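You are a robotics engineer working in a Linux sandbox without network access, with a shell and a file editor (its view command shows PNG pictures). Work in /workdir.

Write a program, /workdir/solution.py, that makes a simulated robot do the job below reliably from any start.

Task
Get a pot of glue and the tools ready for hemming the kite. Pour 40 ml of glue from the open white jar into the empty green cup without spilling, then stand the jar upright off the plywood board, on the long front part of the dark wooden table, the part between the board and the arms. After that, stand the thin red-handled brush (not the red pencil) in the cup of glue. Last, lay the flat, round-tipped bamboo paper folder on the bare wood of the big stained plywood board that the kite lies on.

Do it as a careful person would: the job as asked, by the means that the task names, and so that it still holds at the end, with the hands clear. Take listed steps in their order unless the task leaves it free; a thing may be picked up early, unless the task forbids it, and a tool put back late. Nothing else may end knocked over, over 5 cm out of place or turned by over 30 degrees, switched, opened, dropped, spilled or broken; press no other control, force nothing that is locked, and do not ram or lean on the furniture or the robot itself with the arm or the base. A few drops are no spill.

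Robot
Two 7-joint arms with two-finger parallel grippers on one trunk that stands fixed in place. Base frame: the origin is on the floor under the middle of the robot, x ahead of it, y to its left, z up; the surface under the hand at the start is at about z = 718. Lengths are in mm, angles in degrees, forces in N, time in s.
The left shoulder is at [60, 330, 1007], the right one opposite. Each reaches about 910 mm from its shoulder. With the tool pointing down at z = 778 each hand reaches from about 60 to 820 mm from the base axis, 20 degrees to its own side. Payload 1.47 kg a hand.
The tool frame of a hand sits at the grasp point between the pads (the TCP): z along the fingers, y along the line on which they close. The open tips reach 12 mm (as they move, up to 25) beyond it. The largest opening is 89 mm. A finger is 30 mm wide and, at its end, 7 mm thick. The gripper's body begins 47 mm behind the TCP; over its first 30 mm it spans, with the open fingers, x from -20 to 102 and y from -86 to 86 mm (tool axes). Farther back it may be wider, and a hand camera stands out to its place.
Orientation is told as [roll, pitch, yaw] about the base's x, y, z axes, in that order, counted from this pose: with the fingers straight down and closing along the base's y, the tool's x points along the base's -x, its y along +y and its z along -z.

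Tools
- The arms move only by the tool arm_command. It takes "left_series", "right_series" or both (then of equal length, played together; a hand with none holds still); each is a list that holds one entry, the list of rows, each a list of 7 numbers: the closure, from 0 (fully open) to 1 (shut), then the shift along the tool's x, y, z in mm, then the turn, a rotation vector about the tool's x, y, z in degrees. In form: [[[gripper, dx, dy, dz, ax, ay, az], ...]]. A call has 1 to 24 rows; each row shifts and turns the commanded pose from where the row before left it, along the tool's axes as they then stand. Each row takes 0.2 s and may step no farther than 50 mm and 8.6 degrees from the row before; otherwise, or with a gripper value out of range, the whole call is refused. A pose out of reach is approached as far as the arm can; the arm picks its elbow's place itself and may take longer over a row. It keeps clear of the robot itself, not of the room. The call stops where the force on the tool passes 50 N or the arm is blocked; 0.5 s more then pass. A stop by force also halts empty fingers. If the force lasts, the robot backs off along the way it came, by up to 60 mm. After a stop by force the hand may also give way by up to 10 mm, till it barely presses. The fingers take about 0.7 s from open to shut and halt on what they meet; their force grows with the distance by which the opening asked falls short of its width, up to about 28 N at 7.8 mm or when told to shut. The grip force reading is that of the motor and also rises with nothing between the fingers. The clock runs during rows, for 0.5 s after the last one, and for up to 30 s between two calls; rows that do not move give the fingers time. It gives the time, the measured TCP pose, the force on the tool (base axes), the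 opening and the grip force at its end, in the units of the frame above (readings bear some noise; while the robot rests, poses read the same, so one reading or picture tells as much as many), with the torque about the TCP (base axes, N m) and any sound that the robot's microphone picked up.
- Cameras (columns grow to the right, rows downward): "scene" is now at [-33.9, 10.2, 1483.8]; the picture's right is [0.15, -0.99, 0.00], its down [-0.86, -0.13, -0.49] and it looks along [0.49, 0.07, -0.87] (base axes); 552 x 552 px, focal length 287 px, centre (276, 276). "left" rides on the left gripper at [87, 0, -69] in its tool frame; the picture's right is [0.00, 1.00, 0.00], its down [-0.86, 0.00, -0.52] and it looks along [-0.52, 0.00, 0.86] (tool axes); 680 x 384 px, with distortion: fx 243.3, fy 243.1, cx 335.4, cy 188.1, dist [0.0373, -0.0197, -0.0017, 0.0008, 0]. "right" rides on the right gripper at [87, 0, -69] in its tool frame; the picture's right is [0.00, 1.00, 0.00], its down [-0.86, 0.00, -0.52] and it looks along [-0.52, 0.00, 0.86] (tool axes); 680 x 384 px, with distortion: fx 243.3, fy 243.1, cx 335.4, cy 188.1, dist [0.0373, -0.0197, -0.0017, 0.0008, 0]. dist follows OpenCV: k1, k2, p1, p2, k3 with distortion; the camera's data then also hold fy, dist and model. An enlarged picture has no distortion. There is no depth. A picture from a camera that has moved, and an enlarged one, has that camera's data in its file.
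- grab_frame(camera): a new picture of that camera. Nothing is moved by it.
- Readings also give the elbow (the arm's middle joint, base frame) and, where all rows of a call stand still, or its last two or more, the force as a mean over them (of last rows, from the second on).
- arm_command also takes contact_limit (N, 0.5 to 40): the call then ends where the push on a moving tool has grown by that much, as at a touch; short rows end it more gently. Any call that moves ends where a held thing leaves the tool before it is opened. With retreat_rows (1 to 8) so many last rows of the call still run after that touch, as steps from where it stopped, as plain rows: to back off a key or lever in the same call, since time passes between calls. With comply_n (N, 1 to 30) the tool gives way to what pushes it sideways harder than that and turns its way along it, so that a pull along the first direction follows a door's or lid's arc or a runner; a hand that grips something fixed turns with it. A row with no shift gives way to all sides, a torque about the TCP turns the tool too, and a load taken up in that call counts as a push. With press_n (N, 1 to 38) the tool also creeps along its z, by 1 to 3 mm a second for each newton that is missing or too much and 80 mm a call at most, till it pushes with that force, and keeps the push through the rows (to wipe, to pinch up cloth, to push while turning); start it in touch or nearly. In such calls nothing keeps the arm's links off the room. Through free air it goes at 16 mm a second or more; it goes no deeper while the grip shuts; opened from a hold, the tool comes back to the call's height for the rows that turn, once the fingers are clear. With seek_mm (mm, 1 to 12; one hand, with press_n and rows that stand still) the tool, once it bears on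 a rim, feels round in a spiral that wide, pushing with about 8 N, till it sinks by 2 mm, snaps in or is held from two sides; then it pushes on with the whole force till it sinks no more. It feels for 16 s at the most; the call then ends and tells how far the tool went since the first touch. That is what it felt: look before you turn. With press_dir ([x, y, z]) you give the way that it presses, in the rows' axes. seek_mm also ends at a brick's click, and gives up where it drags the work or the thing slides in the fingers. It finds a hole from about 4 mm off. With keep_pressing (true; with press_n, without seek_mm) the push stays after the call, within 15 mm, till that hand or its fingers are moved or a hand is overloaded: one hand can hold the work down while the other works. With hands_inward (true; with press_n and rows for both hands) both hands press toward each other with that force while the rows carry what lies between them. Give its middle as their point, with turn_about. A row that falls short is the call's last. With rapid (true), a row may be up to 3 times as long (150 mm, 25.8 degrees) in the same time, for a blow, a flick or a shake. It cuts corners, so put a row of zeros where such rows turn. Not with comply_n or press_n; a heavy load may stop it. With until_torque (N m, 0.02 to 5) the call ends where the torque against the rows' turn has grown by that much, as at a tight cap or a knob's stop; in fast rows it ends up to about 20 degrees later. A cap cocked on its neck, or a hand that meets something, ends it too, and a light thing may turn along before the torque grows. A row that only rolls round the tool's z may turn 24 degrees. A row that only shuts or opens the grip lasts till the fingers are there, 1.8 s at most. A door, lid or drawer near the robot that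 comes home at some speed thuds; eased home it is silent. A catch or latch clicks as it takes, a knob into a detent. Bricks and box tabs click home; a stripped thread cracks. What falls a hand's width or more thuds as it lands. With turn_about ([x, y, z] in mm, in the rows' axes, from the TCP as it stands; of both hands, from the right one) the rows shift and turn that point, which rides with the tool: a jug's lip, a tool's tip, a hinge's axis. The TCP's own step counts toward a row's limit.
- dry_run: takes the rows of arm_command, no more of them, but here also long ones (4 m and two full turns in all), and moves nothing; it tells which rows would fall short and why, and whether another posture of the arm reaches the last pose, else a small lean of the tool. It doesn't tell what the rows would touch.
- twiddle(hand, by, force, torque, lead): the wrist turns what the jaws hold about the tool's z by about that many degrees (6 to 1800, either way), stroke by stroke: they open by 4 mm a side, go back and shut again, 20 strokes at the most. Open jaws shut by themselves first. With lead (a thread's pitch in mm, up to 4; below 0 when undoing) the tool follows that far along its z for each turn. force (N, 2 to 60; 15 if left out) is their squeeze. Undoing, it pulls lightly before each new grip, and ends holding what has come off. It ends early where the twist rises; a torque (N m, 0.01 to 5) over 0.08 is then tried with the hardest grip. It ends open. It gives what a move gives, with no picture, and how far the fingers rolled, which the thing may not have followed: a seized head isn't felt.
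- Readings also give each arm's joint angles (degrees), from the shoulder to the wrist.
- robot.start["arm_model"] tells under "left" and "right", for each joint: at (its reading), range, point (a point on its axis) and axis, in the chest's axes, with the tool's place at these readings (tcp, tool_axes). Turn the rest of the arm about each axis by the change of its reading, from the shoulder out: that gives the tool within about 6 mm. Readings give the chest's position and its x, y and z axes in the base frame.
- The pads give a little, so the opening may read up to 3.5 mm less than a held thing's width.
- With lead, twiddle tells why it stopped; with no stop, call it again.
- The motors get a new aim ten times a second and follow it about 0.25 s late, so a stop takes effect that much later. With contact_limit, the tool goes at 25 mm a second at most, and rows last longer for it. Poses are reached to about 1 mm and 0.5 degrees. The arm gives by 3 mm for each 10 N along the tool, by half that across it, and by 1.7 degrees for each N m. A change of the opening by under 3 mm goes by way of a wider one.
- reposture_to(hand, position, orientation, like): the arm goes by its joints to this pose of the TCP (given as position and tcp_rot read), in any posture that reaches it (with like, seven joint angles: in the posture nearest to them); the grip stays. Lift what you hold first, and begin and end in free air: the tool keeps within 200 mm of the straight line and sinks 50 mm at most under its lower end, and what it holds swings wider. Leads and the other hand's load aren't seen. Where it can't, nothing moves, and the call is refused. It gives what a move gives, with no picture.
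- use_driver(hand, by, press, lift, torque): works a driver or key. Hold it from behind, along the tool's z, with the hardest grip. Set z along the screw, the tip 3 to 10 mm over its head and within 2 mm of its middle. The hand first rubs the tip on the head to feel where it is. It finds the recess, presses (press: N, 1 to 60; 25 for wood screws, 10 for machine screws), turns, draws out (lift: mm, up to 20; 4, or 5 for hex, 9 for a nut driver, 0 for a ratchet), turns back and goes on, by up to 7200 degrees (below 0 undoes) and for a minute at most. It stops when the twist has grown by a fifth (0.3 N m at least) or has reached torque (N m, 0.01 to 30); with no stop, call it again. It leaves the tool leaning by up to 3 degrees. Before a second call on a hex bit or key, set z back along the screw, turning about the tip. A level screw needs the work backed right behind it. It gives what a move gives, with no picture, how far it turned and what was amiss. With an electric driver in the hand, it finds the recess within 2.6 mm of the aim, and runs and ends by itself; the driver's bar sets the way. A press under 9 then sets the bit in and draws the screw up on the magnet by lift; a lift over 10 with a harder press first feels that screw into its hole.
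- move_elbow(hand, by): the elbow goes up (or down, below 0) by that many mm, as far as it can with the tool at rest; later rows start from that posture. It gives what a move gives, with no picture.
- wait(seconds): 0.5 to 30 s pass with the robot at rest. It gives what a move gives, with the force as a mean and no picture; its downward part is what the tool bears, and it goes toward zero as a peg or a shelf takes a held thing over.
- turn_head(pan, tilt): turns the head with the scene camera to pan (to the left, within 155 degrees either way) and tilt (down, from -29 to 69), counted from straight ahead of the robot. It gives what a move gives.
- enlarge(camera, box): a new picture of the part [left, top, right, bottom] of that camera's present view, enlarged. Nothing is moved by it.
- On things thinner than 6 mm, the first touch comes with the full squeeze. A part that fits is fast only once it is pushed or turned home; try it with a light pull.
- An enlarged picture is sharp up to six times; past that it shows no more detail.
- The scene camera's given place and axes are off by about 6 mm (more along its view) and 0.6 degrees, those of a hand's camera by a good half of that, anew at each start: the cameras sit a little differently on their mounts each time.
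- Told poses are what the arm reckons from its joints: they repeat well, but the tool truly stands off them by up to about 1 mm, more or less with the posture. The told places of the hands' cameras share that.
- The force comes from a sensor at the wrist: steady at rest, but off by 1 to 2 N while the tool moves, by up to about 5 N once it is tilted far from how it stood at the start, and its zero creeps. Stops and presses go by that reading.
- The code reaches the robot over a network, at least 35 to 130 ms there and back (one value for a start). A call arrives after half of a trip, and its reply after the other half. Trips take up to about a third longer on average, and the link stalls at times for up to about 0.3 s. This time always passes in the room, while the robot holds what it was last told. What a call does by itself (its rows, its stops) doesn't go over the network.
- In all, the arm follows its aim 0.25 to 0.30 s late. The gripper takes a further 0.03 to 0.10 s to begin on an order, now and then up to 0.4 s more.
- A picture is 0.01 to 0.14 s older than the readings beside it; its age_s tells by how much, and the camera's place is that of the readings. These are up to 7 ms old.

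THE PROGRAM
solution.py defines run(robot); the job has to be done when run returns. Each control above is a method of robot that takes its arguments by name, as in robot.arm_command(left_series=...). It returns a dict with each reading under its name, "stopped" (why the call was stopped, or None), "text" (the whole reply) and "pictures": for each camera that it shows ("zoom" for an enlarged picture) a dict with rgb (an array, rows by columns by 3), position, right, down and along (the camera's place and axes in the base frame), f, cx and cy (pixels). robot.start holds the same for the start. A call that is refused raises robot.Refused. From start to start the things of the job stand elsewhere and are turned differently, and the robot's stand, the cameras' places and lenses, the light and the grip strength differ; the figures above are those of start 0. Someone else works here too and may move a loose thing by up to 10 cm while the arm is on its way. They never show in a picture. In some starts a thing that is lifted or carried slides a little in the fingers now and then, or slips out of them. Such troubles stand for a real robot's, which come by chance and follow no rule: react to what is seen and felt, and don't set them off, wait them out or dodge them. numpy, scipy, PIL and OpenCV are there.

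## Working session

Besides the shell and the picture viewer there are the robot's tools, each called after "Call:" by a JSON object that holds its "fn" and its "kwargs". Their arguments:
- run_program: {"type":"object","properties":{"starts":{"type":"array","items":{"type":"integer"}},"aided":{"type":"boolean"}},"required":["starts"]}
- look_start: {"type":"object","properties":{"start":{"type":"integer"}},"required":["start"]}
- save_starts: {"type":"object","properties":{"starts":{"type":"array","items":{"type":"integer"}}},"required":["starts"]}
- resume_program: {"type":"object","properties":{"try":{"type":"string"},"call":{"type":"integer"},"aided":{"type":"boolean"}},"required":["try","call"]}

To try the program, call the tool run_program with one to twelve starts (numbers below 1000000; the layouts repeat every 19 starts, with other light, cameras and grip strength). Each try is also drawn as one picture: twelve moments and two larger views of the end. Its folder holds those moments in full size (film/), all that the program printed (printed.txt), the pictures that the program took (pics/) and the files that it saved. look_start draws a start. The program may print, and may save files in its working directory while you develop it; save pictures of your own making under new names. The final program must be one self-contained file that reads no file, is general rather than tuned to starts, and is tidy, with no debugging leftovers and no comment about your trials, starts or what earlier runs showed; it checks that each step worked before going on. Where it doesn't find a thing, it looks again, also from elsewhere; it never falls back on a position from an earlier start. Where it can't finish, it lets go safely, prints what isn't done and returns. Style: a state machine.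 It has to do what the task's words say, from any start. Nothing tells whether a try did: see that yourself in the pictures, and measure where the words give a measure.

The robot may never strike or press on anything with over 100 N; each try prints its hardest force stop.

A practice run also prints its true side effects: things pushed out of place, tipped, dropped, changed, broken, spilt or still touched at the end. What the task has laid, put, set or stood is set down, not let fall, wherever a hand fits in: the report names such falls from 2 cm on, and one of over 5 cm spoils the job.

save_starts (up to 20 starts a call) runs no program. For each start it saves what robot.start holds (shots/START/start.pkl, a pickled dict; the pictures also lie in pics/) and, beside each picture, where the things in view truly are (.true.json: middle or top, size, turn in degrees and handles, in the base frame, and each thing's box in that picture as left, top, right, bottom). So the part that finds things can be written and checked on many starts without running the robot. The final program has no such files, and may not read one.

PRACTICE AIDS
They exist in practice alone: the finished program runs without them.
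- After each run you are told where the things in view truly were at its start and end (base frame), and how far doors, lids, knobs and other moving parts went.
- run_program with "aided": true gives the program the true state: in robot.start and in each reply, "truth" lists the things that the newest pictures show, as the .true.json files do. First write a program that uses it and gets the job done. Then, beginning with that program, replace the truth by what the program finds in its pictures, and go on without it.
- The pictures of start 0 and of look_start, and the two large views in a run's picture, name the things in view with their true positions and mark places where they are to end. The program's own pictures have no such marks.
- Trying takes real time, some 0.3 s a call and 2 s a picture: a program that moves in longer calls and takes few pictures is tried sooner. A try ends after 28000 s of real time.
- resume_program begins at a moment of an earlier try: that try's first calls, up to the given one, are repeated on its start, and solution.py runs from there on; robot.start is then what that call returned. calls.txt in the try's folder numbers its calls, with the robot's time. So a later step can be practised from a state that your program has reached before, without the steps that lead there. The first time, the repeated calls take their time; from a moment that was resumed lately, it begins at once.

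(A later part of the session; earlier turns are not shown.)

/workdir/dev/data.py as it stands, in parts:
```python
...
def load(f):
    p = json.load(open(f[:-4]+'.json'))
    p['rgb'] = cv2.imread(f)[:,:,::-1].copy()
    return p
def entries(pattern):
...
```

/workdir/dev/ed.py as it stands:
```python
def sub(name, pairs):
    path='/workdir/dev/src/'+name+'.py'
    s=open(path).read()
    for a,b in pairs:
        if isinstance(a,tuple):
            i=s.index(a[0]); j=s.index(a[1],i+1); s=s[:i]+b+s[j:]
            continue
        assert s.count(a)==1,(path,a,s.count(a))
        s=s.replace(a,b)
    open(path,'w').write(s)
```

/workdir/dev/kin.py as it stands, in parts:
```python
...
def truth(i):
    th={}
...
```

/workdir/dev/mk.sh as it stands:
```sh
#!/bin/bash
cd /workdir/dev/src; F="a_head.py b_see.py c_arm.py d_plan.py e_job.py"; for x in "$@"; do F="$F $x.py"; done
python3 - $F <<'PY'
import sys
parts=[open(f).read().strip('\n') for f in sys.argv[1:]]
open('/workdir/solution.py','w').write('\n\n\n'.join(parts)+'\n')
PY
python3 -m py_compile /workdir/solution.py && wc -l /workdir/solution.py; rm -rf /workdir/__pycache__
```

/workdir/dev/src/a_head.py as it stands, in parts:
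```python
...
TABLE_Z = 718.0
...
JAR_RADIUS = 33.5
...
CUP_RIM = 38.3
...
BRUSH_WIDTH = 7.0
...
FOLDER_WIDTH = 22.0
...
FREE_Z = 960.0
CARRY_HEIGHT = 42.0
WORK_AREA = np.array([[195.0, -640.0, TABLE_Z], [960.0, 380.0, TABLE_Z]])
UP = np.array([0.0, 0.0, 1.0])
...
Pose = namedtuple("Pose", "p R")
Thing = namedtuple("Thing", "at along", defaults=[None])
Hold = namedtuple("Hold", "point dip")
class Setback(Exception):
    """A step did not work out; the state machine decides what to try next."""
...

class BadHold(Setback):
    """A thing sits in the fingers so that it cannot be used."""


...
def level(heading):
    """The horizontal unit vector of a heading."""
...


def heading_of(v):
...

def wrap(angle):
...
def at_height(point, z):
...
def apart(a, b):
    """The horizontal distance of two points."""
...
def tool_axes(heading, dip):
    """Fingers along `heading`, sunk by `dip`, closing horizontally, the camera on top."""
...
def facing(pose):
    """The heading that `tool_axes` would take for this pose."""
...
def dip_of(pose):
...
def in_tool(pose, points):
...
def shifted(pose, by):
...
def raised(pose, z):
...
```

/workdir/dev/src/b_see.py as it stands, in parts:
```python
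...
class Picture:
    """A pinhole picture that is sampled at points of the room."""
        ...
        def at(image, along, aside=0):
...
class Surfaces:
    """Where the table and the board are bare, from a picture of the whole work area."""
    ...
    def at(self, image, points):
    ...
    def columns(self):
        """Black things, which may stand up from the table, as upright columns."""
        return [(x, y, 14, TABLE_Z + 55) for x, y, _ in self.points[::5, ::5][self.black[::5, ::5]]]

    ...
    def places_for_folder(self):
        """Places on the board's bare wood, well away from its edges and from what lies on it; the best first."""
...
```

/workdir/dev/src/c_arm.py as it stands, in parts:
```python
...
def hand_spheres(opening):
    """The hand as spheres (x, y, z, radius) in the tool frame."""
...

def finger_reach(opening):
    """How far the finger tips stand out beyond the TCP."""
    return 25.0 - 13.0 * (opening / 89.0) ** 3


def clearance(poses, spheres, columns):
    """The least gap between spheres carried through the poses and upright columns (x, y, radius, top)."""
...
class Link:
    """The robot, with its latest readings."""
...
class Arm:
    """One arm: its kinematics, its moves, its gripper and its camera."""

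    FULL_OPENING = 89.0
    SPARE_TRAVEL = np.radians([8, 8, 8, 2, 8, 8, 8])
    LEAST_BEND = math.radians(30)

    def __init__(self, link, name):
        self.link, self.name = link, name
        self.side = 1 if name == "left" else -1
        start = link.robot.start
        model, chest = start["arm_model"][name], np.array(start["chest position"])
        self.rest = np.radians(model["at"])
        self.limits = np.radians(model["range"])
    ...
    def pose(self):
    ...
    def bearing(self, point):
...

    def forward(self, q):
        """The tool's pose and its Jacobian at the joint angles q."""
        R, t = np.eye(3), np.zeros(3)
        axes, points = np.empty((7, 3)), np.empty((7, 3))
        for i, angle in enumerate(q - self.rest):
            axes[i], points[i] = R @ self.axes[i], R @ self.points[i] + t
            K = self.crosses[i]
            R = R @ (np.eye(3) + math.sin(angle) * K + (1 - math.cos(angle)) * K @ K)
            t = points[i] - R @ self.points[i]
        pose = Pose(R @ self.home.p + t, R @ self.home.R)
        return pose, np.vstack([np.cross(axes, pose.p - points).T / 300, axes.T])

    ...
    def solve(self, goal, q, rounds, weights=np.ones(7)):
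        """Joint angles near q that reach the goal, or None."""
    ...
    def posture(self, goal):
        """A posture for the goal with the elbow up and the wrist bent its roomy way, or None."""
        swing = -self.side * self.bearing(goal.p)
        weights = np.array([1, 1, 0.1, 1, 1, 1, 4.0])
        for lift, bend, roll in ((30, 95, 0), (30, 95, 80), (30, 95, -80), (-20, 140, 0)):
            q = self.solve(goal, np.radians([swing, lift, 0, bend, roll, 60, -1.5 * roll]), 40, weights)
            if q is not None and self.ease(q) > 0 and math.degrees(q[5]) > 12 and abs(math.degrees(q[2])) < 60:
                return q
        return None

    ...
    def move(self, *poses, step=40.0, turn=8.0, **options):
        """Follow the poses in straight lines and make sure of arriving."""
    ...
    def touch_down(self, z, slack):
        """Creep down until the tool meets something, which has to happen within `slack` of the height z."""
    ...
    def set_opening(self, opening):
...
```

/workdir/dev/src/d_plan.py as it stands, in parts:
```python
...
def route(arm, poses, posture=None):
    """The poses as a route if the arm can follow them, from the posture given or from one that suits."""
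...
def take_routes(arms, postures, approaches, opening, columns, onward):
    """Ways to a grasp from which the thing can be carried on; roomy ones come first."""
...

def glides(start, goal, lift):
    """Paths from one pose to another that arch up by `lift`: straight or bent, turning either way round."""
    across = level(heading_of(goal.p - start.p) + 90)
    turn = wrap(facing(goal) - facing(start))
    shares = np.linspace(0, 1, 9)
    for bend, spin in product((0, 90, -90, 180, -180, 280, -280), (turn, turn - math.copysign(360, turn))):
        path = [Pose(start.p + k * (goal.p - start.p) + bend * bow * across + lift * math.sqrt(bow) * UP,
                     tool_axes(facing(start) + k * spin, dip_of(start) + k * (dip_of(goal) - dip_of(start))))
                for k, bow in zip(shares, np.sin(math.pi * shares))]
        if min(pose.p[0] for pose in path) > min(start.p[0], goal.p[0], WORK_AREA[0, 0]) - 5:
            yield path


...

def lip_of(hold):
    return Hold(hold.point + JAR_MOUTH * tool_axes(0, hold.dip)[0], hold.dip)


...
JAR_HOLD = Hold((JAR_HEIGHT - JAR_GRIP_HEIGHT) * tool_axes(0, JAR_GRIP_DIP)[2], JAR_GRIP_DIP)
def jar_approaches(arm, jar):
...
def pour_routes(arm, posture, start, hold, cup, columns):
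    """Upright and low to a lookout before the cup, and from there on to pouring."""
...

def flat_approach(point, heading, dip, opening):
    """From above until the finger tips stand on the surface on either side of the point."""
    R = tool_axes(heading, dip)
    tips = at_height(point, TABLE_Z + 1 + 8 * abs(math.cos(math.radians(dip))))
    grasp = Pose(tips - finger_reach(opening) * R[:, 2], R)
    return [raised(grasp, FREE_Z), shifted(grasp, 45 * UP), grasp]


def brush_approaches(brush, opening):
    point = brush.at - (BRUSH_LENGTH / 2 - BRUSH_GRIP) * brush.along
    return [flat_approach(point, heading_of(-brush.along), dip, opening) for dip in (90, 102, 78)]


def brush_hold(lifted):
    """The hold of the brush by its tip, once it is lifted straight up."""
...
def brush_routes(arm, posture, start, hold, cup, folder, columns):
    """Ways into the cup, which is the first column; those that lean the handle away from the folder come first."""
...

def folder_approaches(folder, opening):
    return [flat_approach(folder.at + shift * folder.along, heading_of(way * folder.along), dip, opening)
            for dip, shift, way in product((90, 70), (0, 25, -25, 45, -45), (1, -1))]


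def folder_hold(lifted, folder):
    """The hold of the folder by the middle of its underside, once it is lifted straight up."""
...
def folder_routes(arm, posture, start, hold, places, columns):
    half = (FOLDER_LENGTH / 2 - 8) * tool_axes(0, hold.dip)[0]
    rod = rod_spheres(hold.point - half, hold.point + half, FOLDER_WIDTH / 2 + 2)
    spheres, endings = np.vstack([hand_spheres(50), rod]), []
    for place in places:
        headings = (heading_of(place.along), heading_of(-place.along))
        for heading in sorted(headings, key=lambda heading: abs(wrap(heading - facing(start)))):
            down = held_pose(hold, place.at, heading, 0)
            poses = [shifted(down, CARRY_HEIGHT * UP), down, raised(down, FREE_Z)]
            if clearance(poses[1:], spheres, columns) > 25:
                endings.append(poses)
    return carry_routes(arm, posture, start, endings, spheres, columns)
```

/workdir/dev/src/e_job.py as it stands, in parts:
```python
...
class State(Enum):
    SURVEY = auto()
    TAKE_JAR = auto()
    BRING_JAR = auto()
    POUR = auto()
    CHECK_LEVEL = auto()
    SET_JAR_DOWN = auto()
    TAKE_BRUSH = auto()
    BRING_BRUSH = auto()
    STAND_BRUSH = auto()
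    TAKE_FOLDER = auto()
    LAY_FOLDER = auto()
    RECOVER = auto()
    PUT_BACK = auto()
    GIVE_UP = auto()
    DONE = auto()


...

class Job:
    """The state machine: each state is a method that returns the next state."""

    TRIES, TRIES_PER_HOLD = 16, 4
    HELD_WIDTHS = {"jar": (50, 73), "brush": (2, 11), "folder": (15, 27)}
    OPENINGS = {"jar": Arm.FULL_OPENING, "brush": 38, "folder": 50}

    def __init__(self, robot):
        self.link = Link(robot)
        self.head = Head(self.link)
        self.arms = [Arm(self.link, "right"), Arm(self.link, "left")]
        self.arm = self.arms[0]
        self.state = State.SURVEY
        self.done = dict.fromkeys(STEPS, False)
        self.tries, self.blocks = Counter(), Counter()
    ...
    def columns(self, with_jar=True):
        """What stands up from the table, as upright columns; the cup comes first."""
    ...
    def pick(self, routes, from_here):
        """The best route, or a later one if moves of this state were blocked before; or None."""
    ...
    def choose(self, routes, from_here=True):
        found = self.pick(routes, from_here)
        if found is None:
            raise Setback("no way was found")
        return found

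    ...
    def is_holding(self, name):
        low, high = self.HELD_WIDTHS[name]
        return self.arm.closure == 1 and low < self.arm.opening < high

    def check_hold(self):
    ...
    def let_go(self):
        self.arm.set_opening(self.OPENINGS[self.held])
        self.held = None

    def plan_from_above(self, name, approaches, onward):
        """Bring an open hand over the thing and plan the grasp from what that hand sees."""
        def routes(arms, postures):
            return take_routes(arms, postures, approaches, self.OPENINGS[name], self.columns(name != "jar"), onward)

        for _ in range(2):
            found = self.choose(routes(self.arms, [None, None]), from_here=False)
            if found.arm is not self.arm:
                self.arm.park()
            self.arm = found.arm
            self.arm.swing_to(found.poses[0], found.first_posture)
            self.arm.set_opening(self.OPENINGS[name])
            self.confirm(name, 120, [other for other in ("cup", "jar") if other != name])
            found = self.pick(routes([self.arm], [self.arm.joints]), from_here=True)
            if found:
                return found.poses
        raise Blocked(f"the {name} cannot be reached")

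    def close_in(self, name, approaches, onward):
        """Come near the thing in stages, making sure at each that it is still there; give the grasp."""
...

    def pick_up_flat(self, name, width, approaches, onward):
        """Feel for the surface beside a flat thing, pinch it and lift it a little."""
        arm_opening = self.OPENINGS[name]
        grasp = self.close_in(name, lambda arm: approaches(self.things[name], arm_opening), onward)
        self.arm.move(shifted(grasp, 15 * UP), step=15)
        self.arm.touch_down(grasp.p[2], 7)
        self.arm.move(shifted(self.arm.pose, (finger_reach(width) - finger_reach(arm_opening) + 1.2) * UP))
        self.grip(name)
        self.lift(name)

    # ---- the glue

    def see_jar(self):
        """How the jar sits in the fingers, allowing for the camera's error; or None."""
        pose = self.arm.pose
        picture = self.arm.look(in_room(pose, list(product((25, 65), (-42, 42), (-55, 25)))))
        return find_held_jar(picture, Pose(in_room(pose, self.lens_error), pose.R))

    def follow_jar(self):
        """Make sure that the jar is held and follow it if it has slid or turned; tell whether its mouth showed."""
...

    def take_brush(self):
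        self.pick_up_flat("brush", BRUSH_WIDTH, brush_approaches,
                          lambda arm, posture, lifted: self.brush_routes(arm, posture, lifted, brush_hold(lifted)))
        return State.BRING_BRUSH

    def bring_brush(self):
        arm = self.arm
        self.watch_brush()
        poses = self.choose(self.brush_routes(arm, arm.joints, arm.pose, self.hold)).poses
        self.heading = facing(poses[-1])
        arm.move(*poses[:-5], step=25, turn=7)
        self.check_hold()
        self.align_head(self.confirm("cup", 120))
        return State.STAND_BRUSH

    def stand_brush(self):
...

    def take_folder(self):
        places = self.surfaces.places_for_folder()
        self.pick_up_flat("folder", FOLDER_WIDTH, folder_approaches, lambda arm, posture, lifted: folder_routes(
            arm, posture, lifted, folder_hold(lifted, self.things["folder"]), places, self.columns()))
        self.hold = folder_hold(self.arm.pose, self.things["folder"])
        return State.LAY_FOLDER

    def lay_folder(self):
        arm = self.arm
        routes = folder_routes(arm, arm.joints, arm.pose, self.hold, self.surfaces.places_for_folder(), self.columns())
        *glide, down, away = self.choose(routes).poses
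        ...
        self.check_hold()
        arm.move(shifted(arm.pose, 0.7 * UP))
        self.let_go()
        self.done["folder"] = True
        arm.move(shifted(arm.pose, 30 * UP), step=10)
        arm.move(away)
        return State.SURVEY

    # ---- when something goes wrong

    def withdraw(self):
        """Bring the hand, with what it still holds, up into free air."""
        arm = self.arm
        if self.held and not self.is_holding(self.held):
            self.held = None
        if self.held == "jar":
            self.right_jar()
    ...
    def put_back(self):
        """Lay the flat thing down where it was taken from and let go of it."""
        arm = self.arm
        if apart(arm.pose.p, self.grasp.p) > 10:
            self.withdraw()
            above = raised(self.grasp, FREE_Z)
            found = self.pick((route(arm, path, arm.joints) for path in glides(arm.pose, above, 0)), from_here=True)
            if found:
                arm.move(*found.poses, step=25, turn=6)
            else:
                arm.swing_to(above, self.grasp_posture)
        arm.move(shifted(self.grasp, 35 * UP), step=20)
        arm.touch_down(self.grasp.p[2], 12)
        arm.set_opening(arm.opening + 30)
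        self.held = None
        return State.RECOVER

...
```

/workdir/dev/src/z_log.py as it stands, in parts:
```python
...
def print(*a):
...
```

```bash
cd /workdir; cat > dev/t5.py <<'E'
import pickle, time, types, sys
sys.path.insert(0,'/workdir/dev')
from kin import truth
from data import *
exec(''.join(open('/workdir/dev/src/'+n+'.py').read() for n in ('a_head','b_see','c_arm','d_plan')))
def fi(g):
    t=time.time(); r=next(filter(None,g),None); return r, round(time.time()-t,1)
SURF={}
for e in entries('010*'):
    if e['camera']=='scene' and e['state']=='SURVEY' and e['k']==1 and e['done']==3: SURF.setdefault(e['truth']['board']['top'][1],e)
SURF={k:Surfaces(Picture(load(e['file']))) for k,e in SURF.items()}
what=sys.argv[1]; rng=np.random.default_rng(int(sys.argv[2])); N=int(sys.argv[3]); nb=0; TT=[]
for n in range(N):
    i=rng.integers(19)
    robot=types.SimpleNamespace(start=pickle.load(open(f'/workdir/shots/{i}/start.pkl','rb')))
    L=Link(robot); arms=[Arm(L,n) for n in ('right','left')]
    T=truth(i); yb=T['plywood work board']['top'][1]; S=SURF[yb]
    def th(n): return Thing(at_height(T[n]['centre'],719 if 'jar' in n else 718), level(T[n]['yaw']))
    jar,cup,br,fo=map(th,('glue jar','rinse cup','glue brush','bamboo paper folder'))
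    cols=[(*cup.at[:2],CUP_RIM,803)]+S.columns()
    def moved(t,R,A):
        while True:
            m=Thing(t.at+rng.uniform(.4,1)*R*level(rng.uniform(0,360)),level(heading_of(t.along)+rng.uniform(-A,A)))
            pts=m.at+np.linspace(-80,80,9)[:,None]*m.along*(what!='jar')
            C=np.array(cols)
            if (np.linalg.norm(pts[:,None,:2]-C[:,:2],axis=2)-C[:,2]).min()>(8 if what!='jar' else 45) and pts[:,0].min()>200 and pts[:,1].min()>yb-310: return m
    R,A=float(sys.argv[4]),float(sys.argv[5])
    if what!='jar': cols.append((min(cup.at[0]-80,480),cup.at[1]+230,JAR_RADIUS,812))
    if what=='brush':
        t=moved(br,R,A); app=lambda a:brush_approaches(t,38); op=38; on=lambda a,q,gr:brush_routes(a,q,gr,brush_hold(gr),cup,fo,cols)
    elif what=='folder':
        lean=level(arms[0].bearing(cup.at)+70); t=moved(fo,R,A); cols+=[(*(cup.at + o * lean)[:2], 0.3 * o, TABLE_Z + 50 + 1.25 * o) for o in (40, 60, 80)]
        pl=S.places_for_folder(); app=lambda a:folder_approaches(t,50); op=50; on=lambda a,q,gr:folder_routes(a,q,gr,folder_hold(gr,t),pl,cols)
    else:
        t=moved(jar,R,A); app=lambda a:jar_approaches(a,t); op=89; on=lambda a,q,st:pour_routes(a,q,st,JAR_HOLD,cup,cols)
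    r,tt=fi(take_routes(arms,[None]*2,app,op,cols,on)); TT.append(tt)
    if r is None:
        nb+=1; why=[]
        for a in arms:
            for poses in app(a):
                g=clearance(poses,hand_spheres(op),cols); why.append(f'{g:.0f}' if g<=4 else 'P' if a.posture(poses[0]) is None else 'K' if not route(a,poses) else 'O')
            why.append('/')
        print(i,'yb',yb,'at',t.at[:2].round(),round(heading_of(t.along)),'cup',cup.at[:2],' '.join(why),tt)
print(what,'bad',nb,'of',N,'time q50/90/max',np.quantile(TT,[.5,.9,1]))
E
(python3 dev/t5.py brush 0 150 100 30 > /tmp/a.txt 2>&1; python3 dev/t5.py jar 0 100 100 0 >> /tmp/a.txt 2>&1) & python3 dev/t5.py brush 1 150 220 180 > /tmp/b.txt 2>&1; wait; cat /tmp/a.txt /tmp/b.txt
```

```text
18 yb -180.0 at [724. -16.] 111 cup [369.  70.] P P P / P P P / 0.2
2 yb -280.0 at [ 757. -446.] 119 cup [564. -68.] P P P / P P P / 0.2
7 yb -230.0 at [ 709. -388.] -14 cup [366.  -5.] P P P / P P P / 0.1
1 yb -280.0 at [ 607. -431.] 119 cup [510. -57.] -6 -6 -5 / -6 -6 -5 / 0.0
7 yb -230.0 at [ 650. -390.] -14 cup [366.  -5.] P P P / P P P / 0.1
16 yb -280.0 at [ 796. -457.] 79 cup [330. -37.] P P P / P P P / 0.2
5 yb -230.0 at [ 781. -334.] -76 cup [557. -12.] P P P / P P P / 0.2
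15 yb -230.0 at [736. -32.] -95 cup [555. -23.] P P P / P P P / 0.2
1 yb -280.0 at [ 646. -447.] 92 cup [510. -57.] -6 -5 -3 / -6 -5 -3 / 0.0
0 yb -180.0 at [ 756. -201.] -71 cup [528.  60.] P P P / P P P / 0.2
6 yb -280.0 at [734. -96.] -101 cup [474. -81.] P P P / P P P / 0.2
16 yb -280.0 at [ 786. -445.] 86 cup [330. -37.] P P P / P P P / 0.2
brush bad 12 of 150 time q50/90/max [0.1 0.2 0.7]
13 yb -230.0 at [905. -15.] -58 cup [519. -26.] K K K 2 -10 P -14 K -8 / -14 -14 -14 -20 -22 -6 -18 K P / 0.1
15 yb -230.0 at [872. -25.] -58 cup [555. -23.] K K K P P K P K K / K 1 K -10 -22 K -22 K K / 0.2
5 yb -230.0 at [903. -20.] -58 cup [557. -12.] K K K P -4 P -11 K -7 / -11 -14 -11 -19 -22 -5 -16 K P / 0.1
15 yb -230.0 at [872.  -7.] -58 cup [555. -23.] K K K P P K 3 K K / K K K -10 -21 K -22 K K / 0.1
3 yb -180.0 at [889.  68.] 102 cup [417.  80.] K P K P P P P K P / -7 -10 K -10 -11 K -22 K K / 0.2
jar bad 5 of 100 time q50/90/max [0.1 0.1 0.2]
8 yb -230.0 at [ 791. -146.] -107 cup [501.  -2.] P P P / P P P / 0.2
4 yb -230.0 at [ 831. -220.] 6 cup [528.  18.] P P P / P P P / 0.1
1 yb -280.0 at [ 778. -367.] -101 cup [510. -57.] P P P / P P P / 0.2
5 yb -230.0 at [ 898. -317.] -59 cup [557. -12.] P P P / P P P / 0.2
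2 yb -280.0 at [ 831. -388.] 141 cup [564. -68.] P P P / P P P / 0.2
1 yb -280.0 at [ 664. -456.] -18 cup [510. -57.] -0 -4 3 / -0 -4 3 / 0.0
2 yb -280.0 at [ 755. -523.] -140 cup [564. -68.] P P P / P P P / 0.2
16 yb -280.0 at [ 844. -241.] 87 cup [330. -37.] P P P / P P P / 0.2
5 yb -230.0 at [ 796. -199.] -114 cup [557. -12.] P P P / P P P / 0.2
1 yb -280.0 at [ 767. -344.] 7 cup [510. -57.] P P P / P P P / 0.1
5 yb -230.0 at [ 516. -368.] 139 cup [557. -12.] -5 -2 -4 / -5 -2 -4 / 0.0
15 yb -230.0 at [787.   9.] -115 cup [555. -23.] P P P / P P P / 0.2
9 yb -230.0 at [ 722. -395.] -11 cup [525.  17.] P P P / P P P / 0.1
13 yb -230.0 at [ 750. -226.] 14 cup [519. -26.] P P P / P P P / 0.1
6 yb -280.0 at [832. -59.] -85 cup [474. -81.] P P P / P P P / 0.2
18 yb -180.0 at [753. -52.] -82 cup [369.  70.] P P P / P P P / 0.2
12 yb -230.0 at [ 623. -408.] -2 cup [546.  -3.] -6 -5 -5 / -6 -5 -5 / 0.0
9 yb -230.0 at [ 750. -261.] 7 cup [525.  17.] P P P / P P P / 0.1
12 yb -230.0 at [ 855. -273.] -58 cup [546.  -3.] P P P / P P P / 0.2
16 yb -280.0 at [ 831. -341.] 129 cup [330. -37.] P P P / P P P / 0.2
17 yb -230.0 at [759. -77.] -140 cup [492.  14.] P P P / P P P / 0.2
16 yb -280.0 at [ 798. -363.] -100 cup [330. -37.] P P P / P P P / 0.2
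15 yb -230.0 at [771. 131.] -121 cup [555. -23.] P P P / P P P / 0.2
10 yb -180.0 at [ 828. -302.] -123 cup [495.  20.] P P P / P P P / 0.2
17 yb -230.0 at [848. -90.] 55 cup [492.  14.] P P P / P P P / 0.2
1 yb -280.0 at [ 800. -439.] 152 cup [510. -57.] P P P / P P P / 0.2
7 yb -230.0 at [ 775. -385.] 126 cup [366.  -5.] P P P / P P P / 0.2
2 yb -280.0 at [ 798. -255.] 131 cup [564. -68.] P P P / P P P / 0.2
6 yb -280.0 at [756. -24.] 173 cup [474. -81.] P P P / P P P / 0.2
5 yb -230.0 at [ 786. -299.] -107 cup [557. -12.] P P P / P P P / 0.2
14 yb -230.0 at [ 836. -154.] -41 cup [325.  -9.] P P P / P P P / 0.2
1 yb -280.0 at [ 797. -463.] -122 cup [510. -57.] P P P / P P P / 0.2
6 yb -280.0 at [ 850. -157.] 51 cup [474. -81.] P P P / P P P / 0.2
11 yb -230.0 at [ 482. -124.] -158 cup [504. -15.] -13 -13 -6 / -13 -13 -6 / 0.0
13 yb -230.0 at [ 851. -228.] 116 cup [519. -26.] P P P / P P P / 0.2
6 yb -280.0 at [ 851. -197.] -6 cup [474. -81.] P P P / P P P / 0.2
15 yb -230.0 at [771.  74.] 132 cup [555. -23.] P P P / P P P / 0.2
3 yb -180.0 at [ 769. -100.] 87 cup [417.  80.] P P P / P P P / 0.2
15 yb -230.0 at [522.  36.] 174 cup [555. -23.] -15 -15 -15 / -15 -15 -15 / 0.0
18 yb -180.0 at [838. -45.] -7 cup [369.  70.] P P P / P P P / 0.2
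10 yb -180.0 at [ 542. -320.] 38 cup [495.  20.] -4 -6 2 / -4 -6 2 / 0.0
12 yb -230.0 at [ 823. -398.] -124 cup [546.  -3.] P P P / P P P / 0.2
2 yb -280.0 at [ 844. -409.] -53 cup [564. -68.] P P P / P P P / 0.2
1 yb -280.0 at [ 634. -465.] -30 cup [510. -57.] -6 -6 -6 / -6 -6 -6 / 0.0
15 yb -230.0 at [565.  35.] 135 cup [555. -23.] -15 -15 -15 / -15 -15 -15 / 0.0
1 yb -280.0 at [ 819. -351.] 84 cup [510. -57.] P P P / P P P / 0.2
15 yb -230.0 at [587.  73.] 31 cup [555. -23.] -15 -15 -11 / -15 -15 -11 / 0.0
16 yb -280.0 at [ 788. -512.] 169 cup [330. -37.] P P P / P P P / 0.2
brush bad 48 of 150 time q50/90/max [0.1 0.2 0.7]
```

```bash
cd /workdir; python3 - <<'E'
import sys; sys.path.insert(0,'dev')
from ed import sub
sub('b_see',[('(x, y, 14, TABLE_Z + 55)','(x, y, 10, TABLE_Z + 45)')])
sub('c_arm',[('LEAST_BEND = math.radians(30)','LEAST_BEND = math.radians(26)'),
('''    def forward(self, q):''','''    def above(self, pose):
        """The pose in free air over the given one, drawn toward the shoulder where that is far away."""
        excess = np.clip(apart(pose.p, self.shoulder) - 640, 0, 110)
        return raised(shifted(pose, -excess * level(self.bearing(pose.p))), FREE_Z)

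    def forward(self, q):''')])
sub('d_plan',[('def flat_approach(point,','def flat_approach(arm, point,'),
('return [raised(grasp, FREE_Z), shifted(grasp, 45 * UP), grasp]','return [arm.above(grasp), shifted(grasp, 45 * UP), grasp]'),
('def brush_approaches(brush, opening)','def brush_approaches(arm, brush, opening)'),
('flat_approach(point, heading_of(-brush.along), dip, opening) for dip in (90, 102, 78)]','flat_approach(arm, point, heading_of(-brush.along), dip, opening) for dip in (90, 102, 78)]'),
('def folder_approaches(folder, opening)','def folder_approaches(arm, folder, opening)'),
('flat_approach(folder.at + shift','flat_approach(arm, folder.at + shift'),
('down, raised(down, FREE_Z)]\n            if clearance(poses[1:]','down, arm.above(down)]\n            if clearance(poses[1:]'),
])
for f in ('t4','t5'):
    s=open(f'dev/{f}.py').read().replace('brush_approaches(','brush_approaches(a,').replace('folder_approaches(','folder_approaches(a,'); open(f'dev/{f}.py','w').write(s)
E
(python3 dev/t5.py brush 0 150 100 30 > /tmp/a.txt 2>&1;python3 dev/t5.py brush 1 150 220 180 >> /tmp/a.txt 2>&1) & python3 dev/t5.py folder 1 120 100 180 > /tmp/b.txt 2>&1; wait; cat /tmp/a.txt /tmp/b.txt
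```

```text
18 yb -180.0 at [724. -16.] 111 cup [369.  70.] K K K / K P K / 0.1
7 yb -230.0 at [ 709. -388.] -14 cup [366.  -5.] P P P / P P P / 0.1
1 yb -280.0 at [ 607. -431.] 119 cup [510. -57.] 2 1 3 / 2 1 3 / 0.0
7 yb -230.0 at [ 650. -390.] -14 cup [366.  -5.] P P P / P P P / 0.1
16 yb -280.0 at [ 796. -457.] 79 cup [330. -37.] K K K / P P P / 0.1
15 yb -230.0 at [736. -32.] -95 cup [555. -23.] K K K / K K K / 0.0
16 yb -280.0 at [ 786. -445.] 86 cup [330. -37.] K K K / P P P / 0.1
brush bad 7 of 150 time q50/90/max [0.1 0.1 0.5]
8 yb -230.0 at [ 791. -146.] -107 cup [501.  -2.] K P K / P P P / 0.1
4 yb -230.0 at [ 831. -220.] 6 cup [528.  18.] P P P / P P P / 0.1
5 yb -230.0 at [ 898. -317.] -59 cup [557. -12.] P K P / P P P / 0.2
2 yb -280.0 at [ 831. -388.] 141 cup [564. -68.] P P K / P P P / 0.2
1 yb -280.0 at [ 664. -456.] -18 cup [510. -57.] P P P / P P P / 0.1
16 yb -280.0 at [ 844. -241.] 87 cup [330. -37.] K K K / P P P / 0.1
5 yb -230.0 at [ 796. -199.] -114 cup [557. -12.] K P K / P P P / 0.1
1 yb -280.0 at [ 767. -344.] 7 cup [510. -57.] P P P / P P P / 0.1
2 yb -280.0 at [ 839. -527.] 158 cup [564. -68.] P P K / P P P / 0.2
18 yb -180.0 at [793.  85.] 88 cup [369.  70.] P K P / K P K / 0.1
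17 yb -230.0 at [772.  47.] -173 cup [492.  14.] P P K / P P K / 0.1
2 yb -280.0 at [ 606. -374.] -7 cup [564. -68.] P P P / P P P / 0.1
15 yb -230.0 at [504.   9.] -149 cup [555. -23.] -15 -14 -15 / -15 -14 -15 / 0.0
7 yb -230.0 at [ 807. -371.] -117 cup [366.  -5.] K K K / P P P / 0.1
3 yb -180.0 at [ 639. -318.] -3 cup [417.  80.] P P P / P K P / 0.1
11 yb -230.0 at [550. -79.] -105 cup [504. -15.] -15 -15 -15 / -15 -15 -15 / 0.0
10 yb -180.0 at [ 828. -302.] -123 cup [495.  20.] K P K / P P P / 0.1
17 yb -230.0 at [848. -90.] 55 cup [492.  14.] K K P / P P P / 0.1
1 yb -280.0 at [ 800. -439.] 152 cup [510. -57.] K P K / P P P / 0.1
2 yb -280.0 at [ 798. -255.] 131 cup [564. -68.] K P K / P P P / 0.1
6 yb -280.0 at [756. -24.] 173 cup [474. -81.] P P K / P P K / 0.1
14 yb -230.0 at [ 836. -154.] -41 cup [325.  -9.] K K K / P P P / 0.1
1 yb -280.0 at [ 797. -463.] -122 cup [510. -57.] K K K / P P P / 0.1
6 yb -280.0 at [ 850. -157.] 51 cup [474. -81.] K K P / P P P / 0.1
11 yb -230.0 at [ 482. -124.] -158 cup [504. -15.] -13 -13 -6 / -13 -13 -6 / 0.0
13 yb -230.0 at [ 851. -228.] 116 cup [519. -26.] P P K / P P P / 0.2
15 yb -230.0 at [771.  74.] 132 cup [555. -23.] P P P / K P K / 0.1
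15 yb -230.0 at [522.  36.] 174 cup [555. -23.] -15 -15 -15 / -15 -15 -15 / 0.0
18 yb -180.0 at [838. -45.] -7 cup [369.  70.] K K P / P K P / 0.1
12 yb -230.0 at [ 823. -398.] -124 cup [546.  -3.] K P K / P P P / 0.1
1 yb -280.0 at [ 634. -465.] -30 cup [510. -57.] 1 2 0 / 1 2 0 / 0.0
15 yb -230.0 at [565.  35.] 135 cup [555. -23.] -15 -15 -15 / -15 -15 -15 / 0.0
brush bad 32 of 150 time q50/90/max [0.1 0.1 0.7]
2 yb -280.0 at [460. -43.] -167 cup [564. -68.] O -20 O -2 -4 -18 O O -21 -13 -16 O O O -32 -12 O O -36 -17 / O -20 O -2 -4 -18 O O -21 -13 -16 O O O -32 -12 O O -36 -17 / 35.7
folder bad 1 of 120 time q50/90/max [ 0.1  0.2 35.7]
```

```bash
cd /workdir; python3 - <<'E'
import sys; sys.path.insert(0,'dev')
from ed import sub
sub('a_head',[('''class BadHold(Setback):''','''class NoWay(Setback):
    """No route was found for a move."""


class BadHold(Setback):''')])
sub('c_arm',[('''        for lift, bend, roll in ((30, 95, 0), (30, 95, 80), (30, 95, -80), (-20, 140, 0)):
            q = self.solve(goal, np.radians([swing, lift, 0, bend, roll, 60, -1.5 * roll]), 40, weights)
''','''        for twist, (lift, bend, roll) in product((0, 35, -35), ((30, 95, 0), (30, 95, 80), (30, 95, -80), (-20, 140, 0))):
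            q = self.solve(goal, np.radians([swing - twist, lift, twist, bend, roll, 60, -1.5 * roll]), 40, weights)
''')])
for n in ('b_see','d_plan','e_job'):
    p=f'dev/src/{n}.py'; s=open(p).read()
    for a,b in (('places_for_folder','places_on_board'),('folder_approaches','middle_approaches'),('folder_hold','middle_hold'),('folder_routes','board_routes'),('def brush_approaches','def handle_approaches')): s=s.replace(a,b)
    open(p,'w').write(s)
for f in ('t4','t5','ev2'):
    p=f'dev/{f}.py'; s=open(p).read()
    for a,b in (('places_for_folder','places_on_board'),('folder_approaches','middle_approaches'),('folder_hold','middle_hold'),('folder_routes','board_routes'),('brush_approaches','handle_approaches')): s=s.replace(a,b)
    open(p,'w').write(s)
sub('d_plan',[(('def middle_approaches','    half = '),'''def middle_approaches(arm, thing, opening):
    return [flat_approach(arm, thing.at + shift * thing.along, heading_of(way * thing.along), dip, opening)
            for dip, shift, way in product((90, 70), (0, 25, -25, 45, -45), (1, -1))]


def middle_hold(lifted, thing):
    """The hold of a flat thing by the middle of its underside, once it is lifted straight up."""
    return Hold(in_tool(lifted, at_height(thing.at, TABLE_Z + 1 + CARRY_HEIGHT)), dip_of(lifted))


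def board_routes(arm, posture, start, hold, places, columns):
    """Ways to lay a long flat thing on one of the places."""
''')])
sub('e_job',[
('''    BRING_BRUSH = auto()
''','''    MOVE_BRUSH = auto()
    BRING_BRUSH = auto()
'''),
('''    HELD_WIDTHS = {"jar": (50, 73), "brush": (2, 11), "folder": (15, 27)}
    OPENINGS = {"jar": Arm.FULL_OPENING, "brush": 38, "folder": 50}
''',''),
('''

class Job:''','''
Grip = namedtuple("Grip", "opening width slack")
GRIPS = {"jar": Grip(Arm.FULL_OPENING, 62, 12), "brush": Grip(38, BRUSH_WIDTH, 4.5), "folder": Grip(50, FOLDER_WIDTH, 6)}


class Job:'''),
('raise Setback("no way was found")','raise NoWay("no way was found")'),
('''        low, high = self.HELD_WIDTHS[name]
        return self.arm.closure == 1 and low < self.arm.opening < high
''','''        return self.arm.closure == 1 and abs(self.arm.opening - GRIPS[name].width) < GRIPS[name].slack
'''),
('self.arm.set_opening(self.OPENINGS[self.held])','self.arm.set_opening(GRIPS[self.held].opening)'),
('approaches, self.OPENINGS[name], self','approaches, GRIPS[name].opening, self'),
('self.arm.set_opening(self.OPENINGS[name])','self.arm.set_opening(GRIPS[name].opening)'),
('def pick_up_flat(self, name, width, approaches, onward)','def pick_up_flat(self, name, approaches, onward)'),
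('''        arm_opening = self.OPENINGS[name]
        grasp = self.close_in(name, lambda arm: approaches(self.things[name], arm_opening), onward)
''','''        opening, width, _ = GRIPS[name]
        grasp = self.close_in(name, lambda arm: approaches(arm, self.things[name], opening), onward)
'''),
('finger_reach(arm_opening)','finger_reach(opening)'),
(('    def take_brush','    def bring_brush'),'''    def take_brush(self):
        try:
            self.pick_up_flat("brush", handle_approaches,
                              lambda arm, posture, lifted: self.brush_routes(arm, posture, lifted, brush_hold(lifted)))
        except NoWay:
            return State.MOVE_BRUSH
        return State.BRING_BRUSH

    def move_brush(self):
        """Lay a brush that cannot be taken by the end of its handle where it can."""
        self.take_to_board("brush")
        self.lay_on_board()
        return State.SURVEY

'''),
(('    def take_folder','    # ---- when something'),'''    def take_folder(self):
        self.take_to_board("folder")
        return State.LAY_FOLDER

    def lay_folder(self):
        self.lay_on_board()
        self.done["folder"] = True
        return State.SURVEY

'''),
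('''    # ---- the glue
''','''    def take_to_board(self, name):
        """Pick up a flat thing so that it can be laid on the board."""
        places = self.surfaces.places_on_board()
        self.pick_up_flat(name, middle_approaches, lambda arm, posture, lifted: board_routes(
            arm, posture, lifted, middle_hold(lifted, self.things[name]), places, self.columns()))
        self.hold = middle_hold(self.arm.pose, self.things[name])

    def lay_on_board(self):
        arm = self.arm
        routes = board_routes(arm, arm.joints, arm.pose, self.hold, self.surfaces.places_on_board(), self.columns())
        *glide, down, away = self.choose(routes).poses
        arm.move(*glide, shifted(down, 14 * UP), step=25, turn=7)
        self.check_hold()
        arm.touch_down(down.p[2], 8)
        self.check_hold()
        arm.move(shifted(arm.pose, 0.7 * UP))
        self.let_go()
        arm.move(shifted(arm.pose, 30 * UP), step=10)
        arm.move(away)

    # ---- the glue
'''),
])
s=open('dev/t5.py').read()
s=s.replace('''    if r is None:
        nb+=1''','''    if r is None and what=='brush':
        pl=S.places_on_board(); app=lambda a:middle_approaches(a,t,38); on=lambda a,q,gr:board_routes(a,q,gr,middle_hold(gr,t),pl,cols)
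        r,tt=fi(take_routes(arms,[None]*2,app,op,cols,on)); print('(reloc',r is not None,tt,end=') ')
    if r is None:
        nb+=1''').replace("' '.join(why)","''.join(w if len(w)==1 and not w.isdigit() else 'c' for w in why)")
open('dev/t5.py','w').write(s)
E
dev/mk.sh z_log; (python3 dev/t5.py brush 0 150 100 30 > /tmp/a.txt 2>&1;python3 dev/t4.py 0 0 v >> /tmp/a.txt 2>&1) & python3 dev/t5.py brush 1 150 220 180 > /tmp/b.txt 2>&1; wait; cat /tmp/a.txt /tmp/b.txt | cut -c1-230
```

```text
1654 /workdir/solution.py
(reloc True 0.2) (reloc True 0.1) (reloc False 1.9) 16 yb -280.0 at [ 796. -457.] 79 cup [330. -37.] KKKKKKKKKKKKKKKKKKKK/PPPPPPPPPPPPPPPPPPPP/ 1.9
(reloc True 0.2) (reloc False 1.9) 16 yb -280.0 at [ 786. -445.] 86 cup [330. -37.] KKKKKKKKKKKKKKKKKKKK/PPPPPPPPPPPPPPPPPPPP/ 1.9
brush bad 2 of 150 time q50/90/max [0.1 0.1 0.6]
0 | jar ('r', 63) 0.1s L0 B0 S52 h115 | back (1,) 0.1s | down [386.0, 254.0] 0.8s L45 B0 S-25 h90 | brush ('r', 96) 0.0s L0 B0 S14 h110 | folder ('r', -5) 0.1s L0 B0 S-85 h-90
1 | jar ('r', 55) 0.1s L0 B0 S52 h106 | back (1,) 0.1s | down [450.0, 190.0] 0.3s L45 B0 S25 h131 | brush ('r', -87) 0.1s L0 B0 S188 h101 | folder ('r', -176) 0.1s L0 B180 S-304 h-120
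2 | jar ('r', 69) 0.1s L0 B0 S33 h102 | back (1,) 0.1s | down [482.0, 158.0] 0.8s L45 B90 S-25 h77 | brush ('r', -90) 0.1s L0 B0 S157 h67 | folder ('r', -82) 0.1s L0 B90 S-8 h-90
3 | jar ('r', 60) 0.1s L0 B0 S64 h124 | back (1,) 0.0s | down [290.0, 318.0] 0.7s L45 B0 S25 h149 | brush ('r', -102) 0.1s L0 B0 S251 h149 | folder ('r', -101) 0.1s L0 B0 S11 h-90
4 | jar ('r', 60) 0.1s L0 B0 S52 h112 | back (1,) 0.1s | down [418.0, 254.0] 0.7s L45 B0 S-25 h87 | brush ('r', 95) 0.1s L0 B0 S12 h107 | folder ('r', -99) 0.1s L0 B0 S-21 h-120
5 | jar ('r', 55) 0.1s L0 B0 S53 h108 | back (1,) 0.1s | down [482.0, 254.0] 1.6s L45 B0 S-25 h83 | brush ('r', 111) 0.1s L0 B0 S-8 h103 | folder ('r', -177) 0.2s L0 B280 S-123 h60
6 | jar ('r', 52) 0.1s L0 B0 S54 h106 | back (1,) 0.0s | down [450.0, 158.0] 0.5s L45 B0 S25 h131 | brush ('r', 97) 0.1s L0 B0 S4 h101 | folder ('r', -144) 0.1s L0 B0 S24 h-120
7 | jar ('r', 57) 0.1s L0 B0 S65 h122 | back (1,) 0.1s | down [290.0, 222.0] 0.5s L45 B0 S25 h147 | brush ('r', 140) 0.1s L0 B0 S-23 h117 | folder ('r', -37) 0.1s L0 B0 S-83 h-120
8 | jar ('r', 58) 0.1s L0 B0 S54 h112 | back (1,) 0.1s | down [418.0, 254.0] 0.5s L45 B0 S25 h137 | brush ('r', -89) 0.1s L0 B0 S196 h107 | folder ('r', -107) 0.1s L0 B0 S-13 h-120
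9 | jar ('r', 59) 0.1s L0 B0 S52 h112 | back (1,) 0.1s | down [418.0, 254.0] 0.7s L45 B0 S-25 h87 | brush ('r', -56) 0.1s L0 B0 S163 h107 | folder ('l', -170) 1.9s L0 B0 S80 h-90
10 | jar ('r', 111) 0.0s L0 B0 S3 h114 | back (1,) 0.1s | down [418.0, 254.0] 0.4s L45 B0 S25 h139 | brush ('r', 72) 0.0s L0 B0 S37 h109 | folder ('l', -157) 0.1s L0 B0 S67 h-90
11 | jar ('r', 58) 0.1s L0 B0 S52 h110 | back (1,) 0.1s | down [450.0, 222.0] 0.5s L45 B0 S25 h135 | brush ('r', -112) 0.1s L0 B90 S217 h105 | folder ('r', -40) 0.1s L0 B90 S-80 h-120
12 | jar ('r', 58) 0.1s L0 B0 S51 h109 | back (1,) 0.1s | down [450.0, 222.0] 0.7s L45 B0 S-25 h84 | brush ('r', -101) 0.1s L0 B0 S205 h104 | folder ('r', 151) 0.1s L0 B90 S-271 h-120
13 | jar ('r', 55) 0.1s L0 B0 S53 h109 | back (1,) 0.1s | down [450.0, 222.0] 0.5s L45 B0 S25 h134 | brush ('r', 101) 0.1s L0 B0 S3 h104 | folder ('r', 57) 0.1s L0 B180 S3 h60
14 | jar ('r', 58) 0.1s L0 B0 S67 h125 | back (1,) 0.0s | down [258.0, 222.0] 0.7s L45 B0 S25 h150 | brush ('r', -99) 0.1s L0 B0 S219 h120 | folder ('l', 78) 0.1s L0 B0 S-18 h60
15 | jar ('r', 55) 0.1s L0 B0 S52 h107 | back (1,) 0.1s | down [450.0, 190.0] 0.7s L45 B0 S-25 h82 | brush ('l', 100) 0.1s L0 B90 S-205 h-105 | folder ('r', 22) 0.2s L0 B280 S38 h60
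16 | jar ('r', 57) 0.1s L0 B0 S66 h122 | back (1,) 0.0s | down [258.0, 190.0] 0.6s L45 B0 S25 h147 | brush ('r', -87) 0.1s L0 B0 S204 h117 | folder ('r', -159) 0.1s L0 B90 S39 h-120
17 | jar ('r', 60) 0.1s L0 B0 S53 h114 | back (1,) 0.1s | down [418.0, 254.0] 0.4s L45 B0 S25 h139 | brush ('r', -77) 0.1s L0 B90 S186 h109 | folder ('r', 117) 0.1s L0 B90 S-57 h60
18 | jar ('r', 63) 0.0s L0 B0 S64 h127 | back (1,) 0.0s | down [290.0, 286.0] 0.4s L45 B0 S25 h152 | brush ('r', -88) 0.1s L0 B0 S210 h122 | folder ('r', 86) 0.1s L0 B0 S4 h90
(reloc True 1.2) (reloc False 3.1) 5 yb -230.0 at [ 898. -317.] -59 cup [557. -12.] PPPPPPPPPPKPKPKPPPKP/PPPPPPPPPPPPPPPPPPPP/ 3.1
(reloc True 1.4) (reloc False 2.1) 16 yb -280.0 at [ 844. -241.] 87 cup [330. -37.] KKKKKKKKKKKPKPKKKPKK/PPPPPPPPPPPPPPPPPPPP/ 2.1
(reloc True 0.7) (reloc True 1.6) (reloc False 1.6) 18 yb -180.0 at [793.  85.] 88 cup [369.  70.] PPPPPPPPPPKPKPKPPPKP/KKKKKKKKKKKKKKPKKKPK/ 1.6
(reloc True 1.6) (reloc True 0.1) (reloc True 0.9) (reloc True 1.1) (reloc True 0.1) (reloc True 1.2) (reloc True 2.6) (reloc True 0.6) (reloc True 0.6) (reloc True 0.3) (reloc True 2.2) (reloc True 1.0) (reloc True 2.3) (reloc Tr
(reloc True 3.8) (reloc True 0.3) (reloc True 2.2) (reloc True 1.2) (reloc True 0.1) (reloc True 0.2) brush bad 4 of 150 time q50/90/max [0.1 0.3 0.6]
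```

```bash
cd /workdir; python3 - <<'E'
import sys; sys.path.insert(0,'dev')
from ed import sub
sub('d_plan',[(('def glides','def lip_of'),'''def glide(start, goal, lift, bend, spin):
    """A path from one pose to another that arches up by `lift`, bows to the left by `bend` and turns by `spin`."""
    left, shares = level(heading_of(goal.p - start.p) + 90), np.linspace(0, 1, 9)
    return [Pose(start.p + k * (goal.p - start.p) + bend * bow * left + lift * math.sqrt(bow) * UP,
                 tool_axes(facing(start) + k * spin, dip_of(start) + k * (dip_of(goal) - dip_of(start))))
            for k, bow in zip(shares, np.sin(math.pi * shares))]


def carry_routes(arm, posture, start, endings, spheres, columns):
    """Ways to carry a thing over the table to one of the endings, which are lists of poses.

    Low and short ways and early endings come first.
    """
    room = min(30, clearance([start], spheres, columns) - 2)
    nearest_x = min(start.p[0], WORK_AREA[0, 0]) - 5

    @cache
    def is_usable(index):
        return clearance(endings[index][:1], spheres, columns) > room and route(arm, endings[index])

    options = []
    for index, lift, bend in product(range(len(endings)), (0, 45, 100, 180), (0, 90, -90, 180, -180, 280, -280)):
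        turn = wrap(facing(endings[index][0]) - facing(start))
        options += [(12 * index / len(endings) + lift / 4 + abs(bend) / 45 + abs(spin) / 70, index, lift, bend, spin)
                    for spin in (turn, turn - math.copysign(360, turn))]
    for _, index, *shape in sorted(options):
        if is_usable(index):
            path = glide(start, endings[index][0], *shape)
            if min(pose.p[0] for pose in path) > nearest_x and clearance(path, spheres, columns) > room:
                yield route(arm, path + endings[index], posture)


''')])
sub('e_job',[('''            found = self.pick((route(arm, path, arm.joints) for path in glides(arm.pose, above, 0)), from_here=True)
''','''            routes = carry_routes(arm, arm.joints, arm.pose, [[above]], hand_spheres(arm.opening), self.columns())
            found = self.pick(routes, from_here=True)
'''),('above = raised(self.grasp, FREE_Z)','above = arm.above(self.grasp)')])
s=open('dev/src/e_job.py').read().replace('*glide,','*way,').replace('*glide)','*way)'); open('dev/src/e_job.py','w').write(s)
E
grep -n "glide" dev/src/e_job.py; dev/mk.sh z_log; python3 dev/t4.py 0 0 v
```

```text
1659 /workdir/solution.py
0 | jar ('r', 63) 0.1s L0 B0 S52 h115 | back (1,) 0.0s | down [386.0, 254.0] 0.7s L45 B0 S-25 h90 | brush ('r', 96) 0.1s L0 B0 S14 h110 | folder ('r', -5) 0.1s L0 B0 S-85 h-90
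1 | jar ('r', 55) 0.1s L0 B0 S52 h106 | back (1,) 0.0s | down [450.0, 190.0] 0.3s L45 B0 S25 h131 | brush ('r', -87) 0.1s L0 B0 S188 h101 | folder ('r', -176) 0.2s L0 B0 S-94 h90
2 | jar ('r', 69) 0.1s L0 B0 S33 h102 | back (1,) 0.0s | down [482.0, 158.0] 0.6s L45 B90 S-25 h77 | brush ('r', -90) 0.1s L0 B0 S157 h67 | folder ('r', -82) 0.1s L0 B90 S-8 h-90
3 | jar ('r', 60) 0.1s L0 B0 S64 h124 | back (1,) 0.0s | down [290.0, 318.0] 0.6s L45 B0 S25 h149 | brush ('r', -102) 0.1s L0 B0 S251 h149 | folder ('r', -101) 0.1s L0 B0 S11 h-90
4 | jar ('r', 60) 0.1s L0 B0 S52 h112 | back (1,) 0.0s | down [418.0, 254.0] 0.6s L45 B0 S-25 h87 | brush ('r', 95) 0.1s L0 B0 S12 h107 | folder ('r', -99) 0.1s L0 B0 S-21 h-120
5 | jar ('r', 55) 0.1s L0 B0 S53 h108 | back (1,) 0.0s | down [482.0, 254.0] 1.0s L45 B0 S-25 h83 | brush ('r', 111) 0.1s L0 B0 S-8 h103 | folder ('r', -177) 0.2s L0 B90 S-93 h90
6 | jar ('r', 52) 0.1s L0 B0 S54 h106 | back (1,) 0.0s | down [450.0, 158.0] 0.4s L45 B0 S25 h131 | brush ('r', 97) 0.1s L0 B0 S4 h101 | folder ('r', -144) 0.1s L0 B0 S24 h-120
7 | jar ('r', 57) 0.1s L0 B0 S65 h122 | back (1,) 0.0s | down [290.0, 222.0] 0.3s L45 B0 S25 h147 | brush ('r', 140) 0.1s L0 B0 S-23 h117 | folder ('r', -37) 0.1s L0 B0 S-83 h-120
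8 | jar ('r', 58) 0.1s L0 B0 S54 h112 | back (1,) 0.0s | down [418.0, 254.0] 0.3s L45 B0 S25 h137 | brush ('r', -89) 0.1s L0 B0 S196 h107 | folder ('r', -107) 0.1s L0 B0 S-13 h-120
9 | jar ('r', 59) 0.1s L0 B0 S52 h112 | back (1,) 0.0s | down [418.0, 254.0] 0.6s L45 B0 S-25 h87 | brush ('r', -56) 0.1s L0 B0 S163 h107 | folder ('l', -170) 1.6s L0 B0 S80 h-90
10 | jar ('r', 111) 0.1s L0 B0 S3 h114 | back (1,) 0.0s | down [418.0, 254.0] 0.3s L45 B0 S25 h139 | brush ('r', 72) 0.1s L0 B0 S37 h109 | folder ('l', -157) 0.1s L0 B0 S67 h-90
11 | jar ('r', 58) 0.1s L0 B0 S52 h110 | back (1,) 0.0s | down [450.0, 222.0] 0.4s L45 B0 S25 h135 | brush ('r', -112) 0.1s L0 B90 S217 h105 | folder ('r', -40) 0.1s L0 B0 S-50 h-90
12 | jar ('r', 58) 0.1s L0 B0 S51 h109 | back (1,) 0.0s | down [450.0, 222.0] 0.6s L45 B0 S-25 h84 | brush ('r', -101) 0.1s L0 B0 S205 h104 | folder ('r', 151) 0.1s L0 B0 S-61 h90
13 | jar ('r', 55) 0.1s L0 B0 S53 h109 | back (1,) 0.0s | down [450.0, 222.0] 0.4s L45 B0 S25 h134 | brush ('r', 101) 0.1s L0 B0 S3 h104 | folder ('r', 57) 0.2s L0 B90 S33 h90
14 | jar ('r', 58) 0.1s L0 B0 S67 h125 | back (1,) 0.0s | down [258.0, 222.0] 0.4s L45 B0 S25 h150 | brush ('r', -99) 0.1s L0 B0 S219 h120 | folder ('l', 78) 0.1s L0 B0 S-18 h60
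15 | jar ('r', 55) 0.1s L0 B0 S52 h107 | back (1,) 0.0s | down [450.0, 190.0] 0.6s L45 B0 S-25 h82 | brush ('l', 100) 0.1s L0 B90 S-205 h-105 | folder ('r', 22) 0.2s L0 B90 S68 h90
16 | jar ('r', 57) 0.1s L0 B0 S66 h122 | back (1,) 0.0s | down [258.0, 190.0] 0.4s L45 B0 S25 h147 | brush ('r', -87) 0.1s L0 B0 S204 h117 | folder ('r', -159) 0.1s L0 B0 S69 h-90
17 | jar ('r', 60) 0.1s L0 B0 S53 h114 | back (1,) 0.0s | down [418.0, 254.0] 0.4s L45 B0 S25 h139 | brush ('r', -77) 0.1s L0 B0 S201 h124 | folder ('r', 117) 0.1s L0 B0 S-27 h90
18 | jar ('r', 63) 0.1s L0 B0 S64 h127 | back (1,) 0.0s | down [290.0, 286.0] 0.4s L45 B0 S25 h152 | brush ('r', -88) 0.1s L0 B0 S210 h122 | folder ('r', 86) 0.1s L0 B0 S4 h90
```

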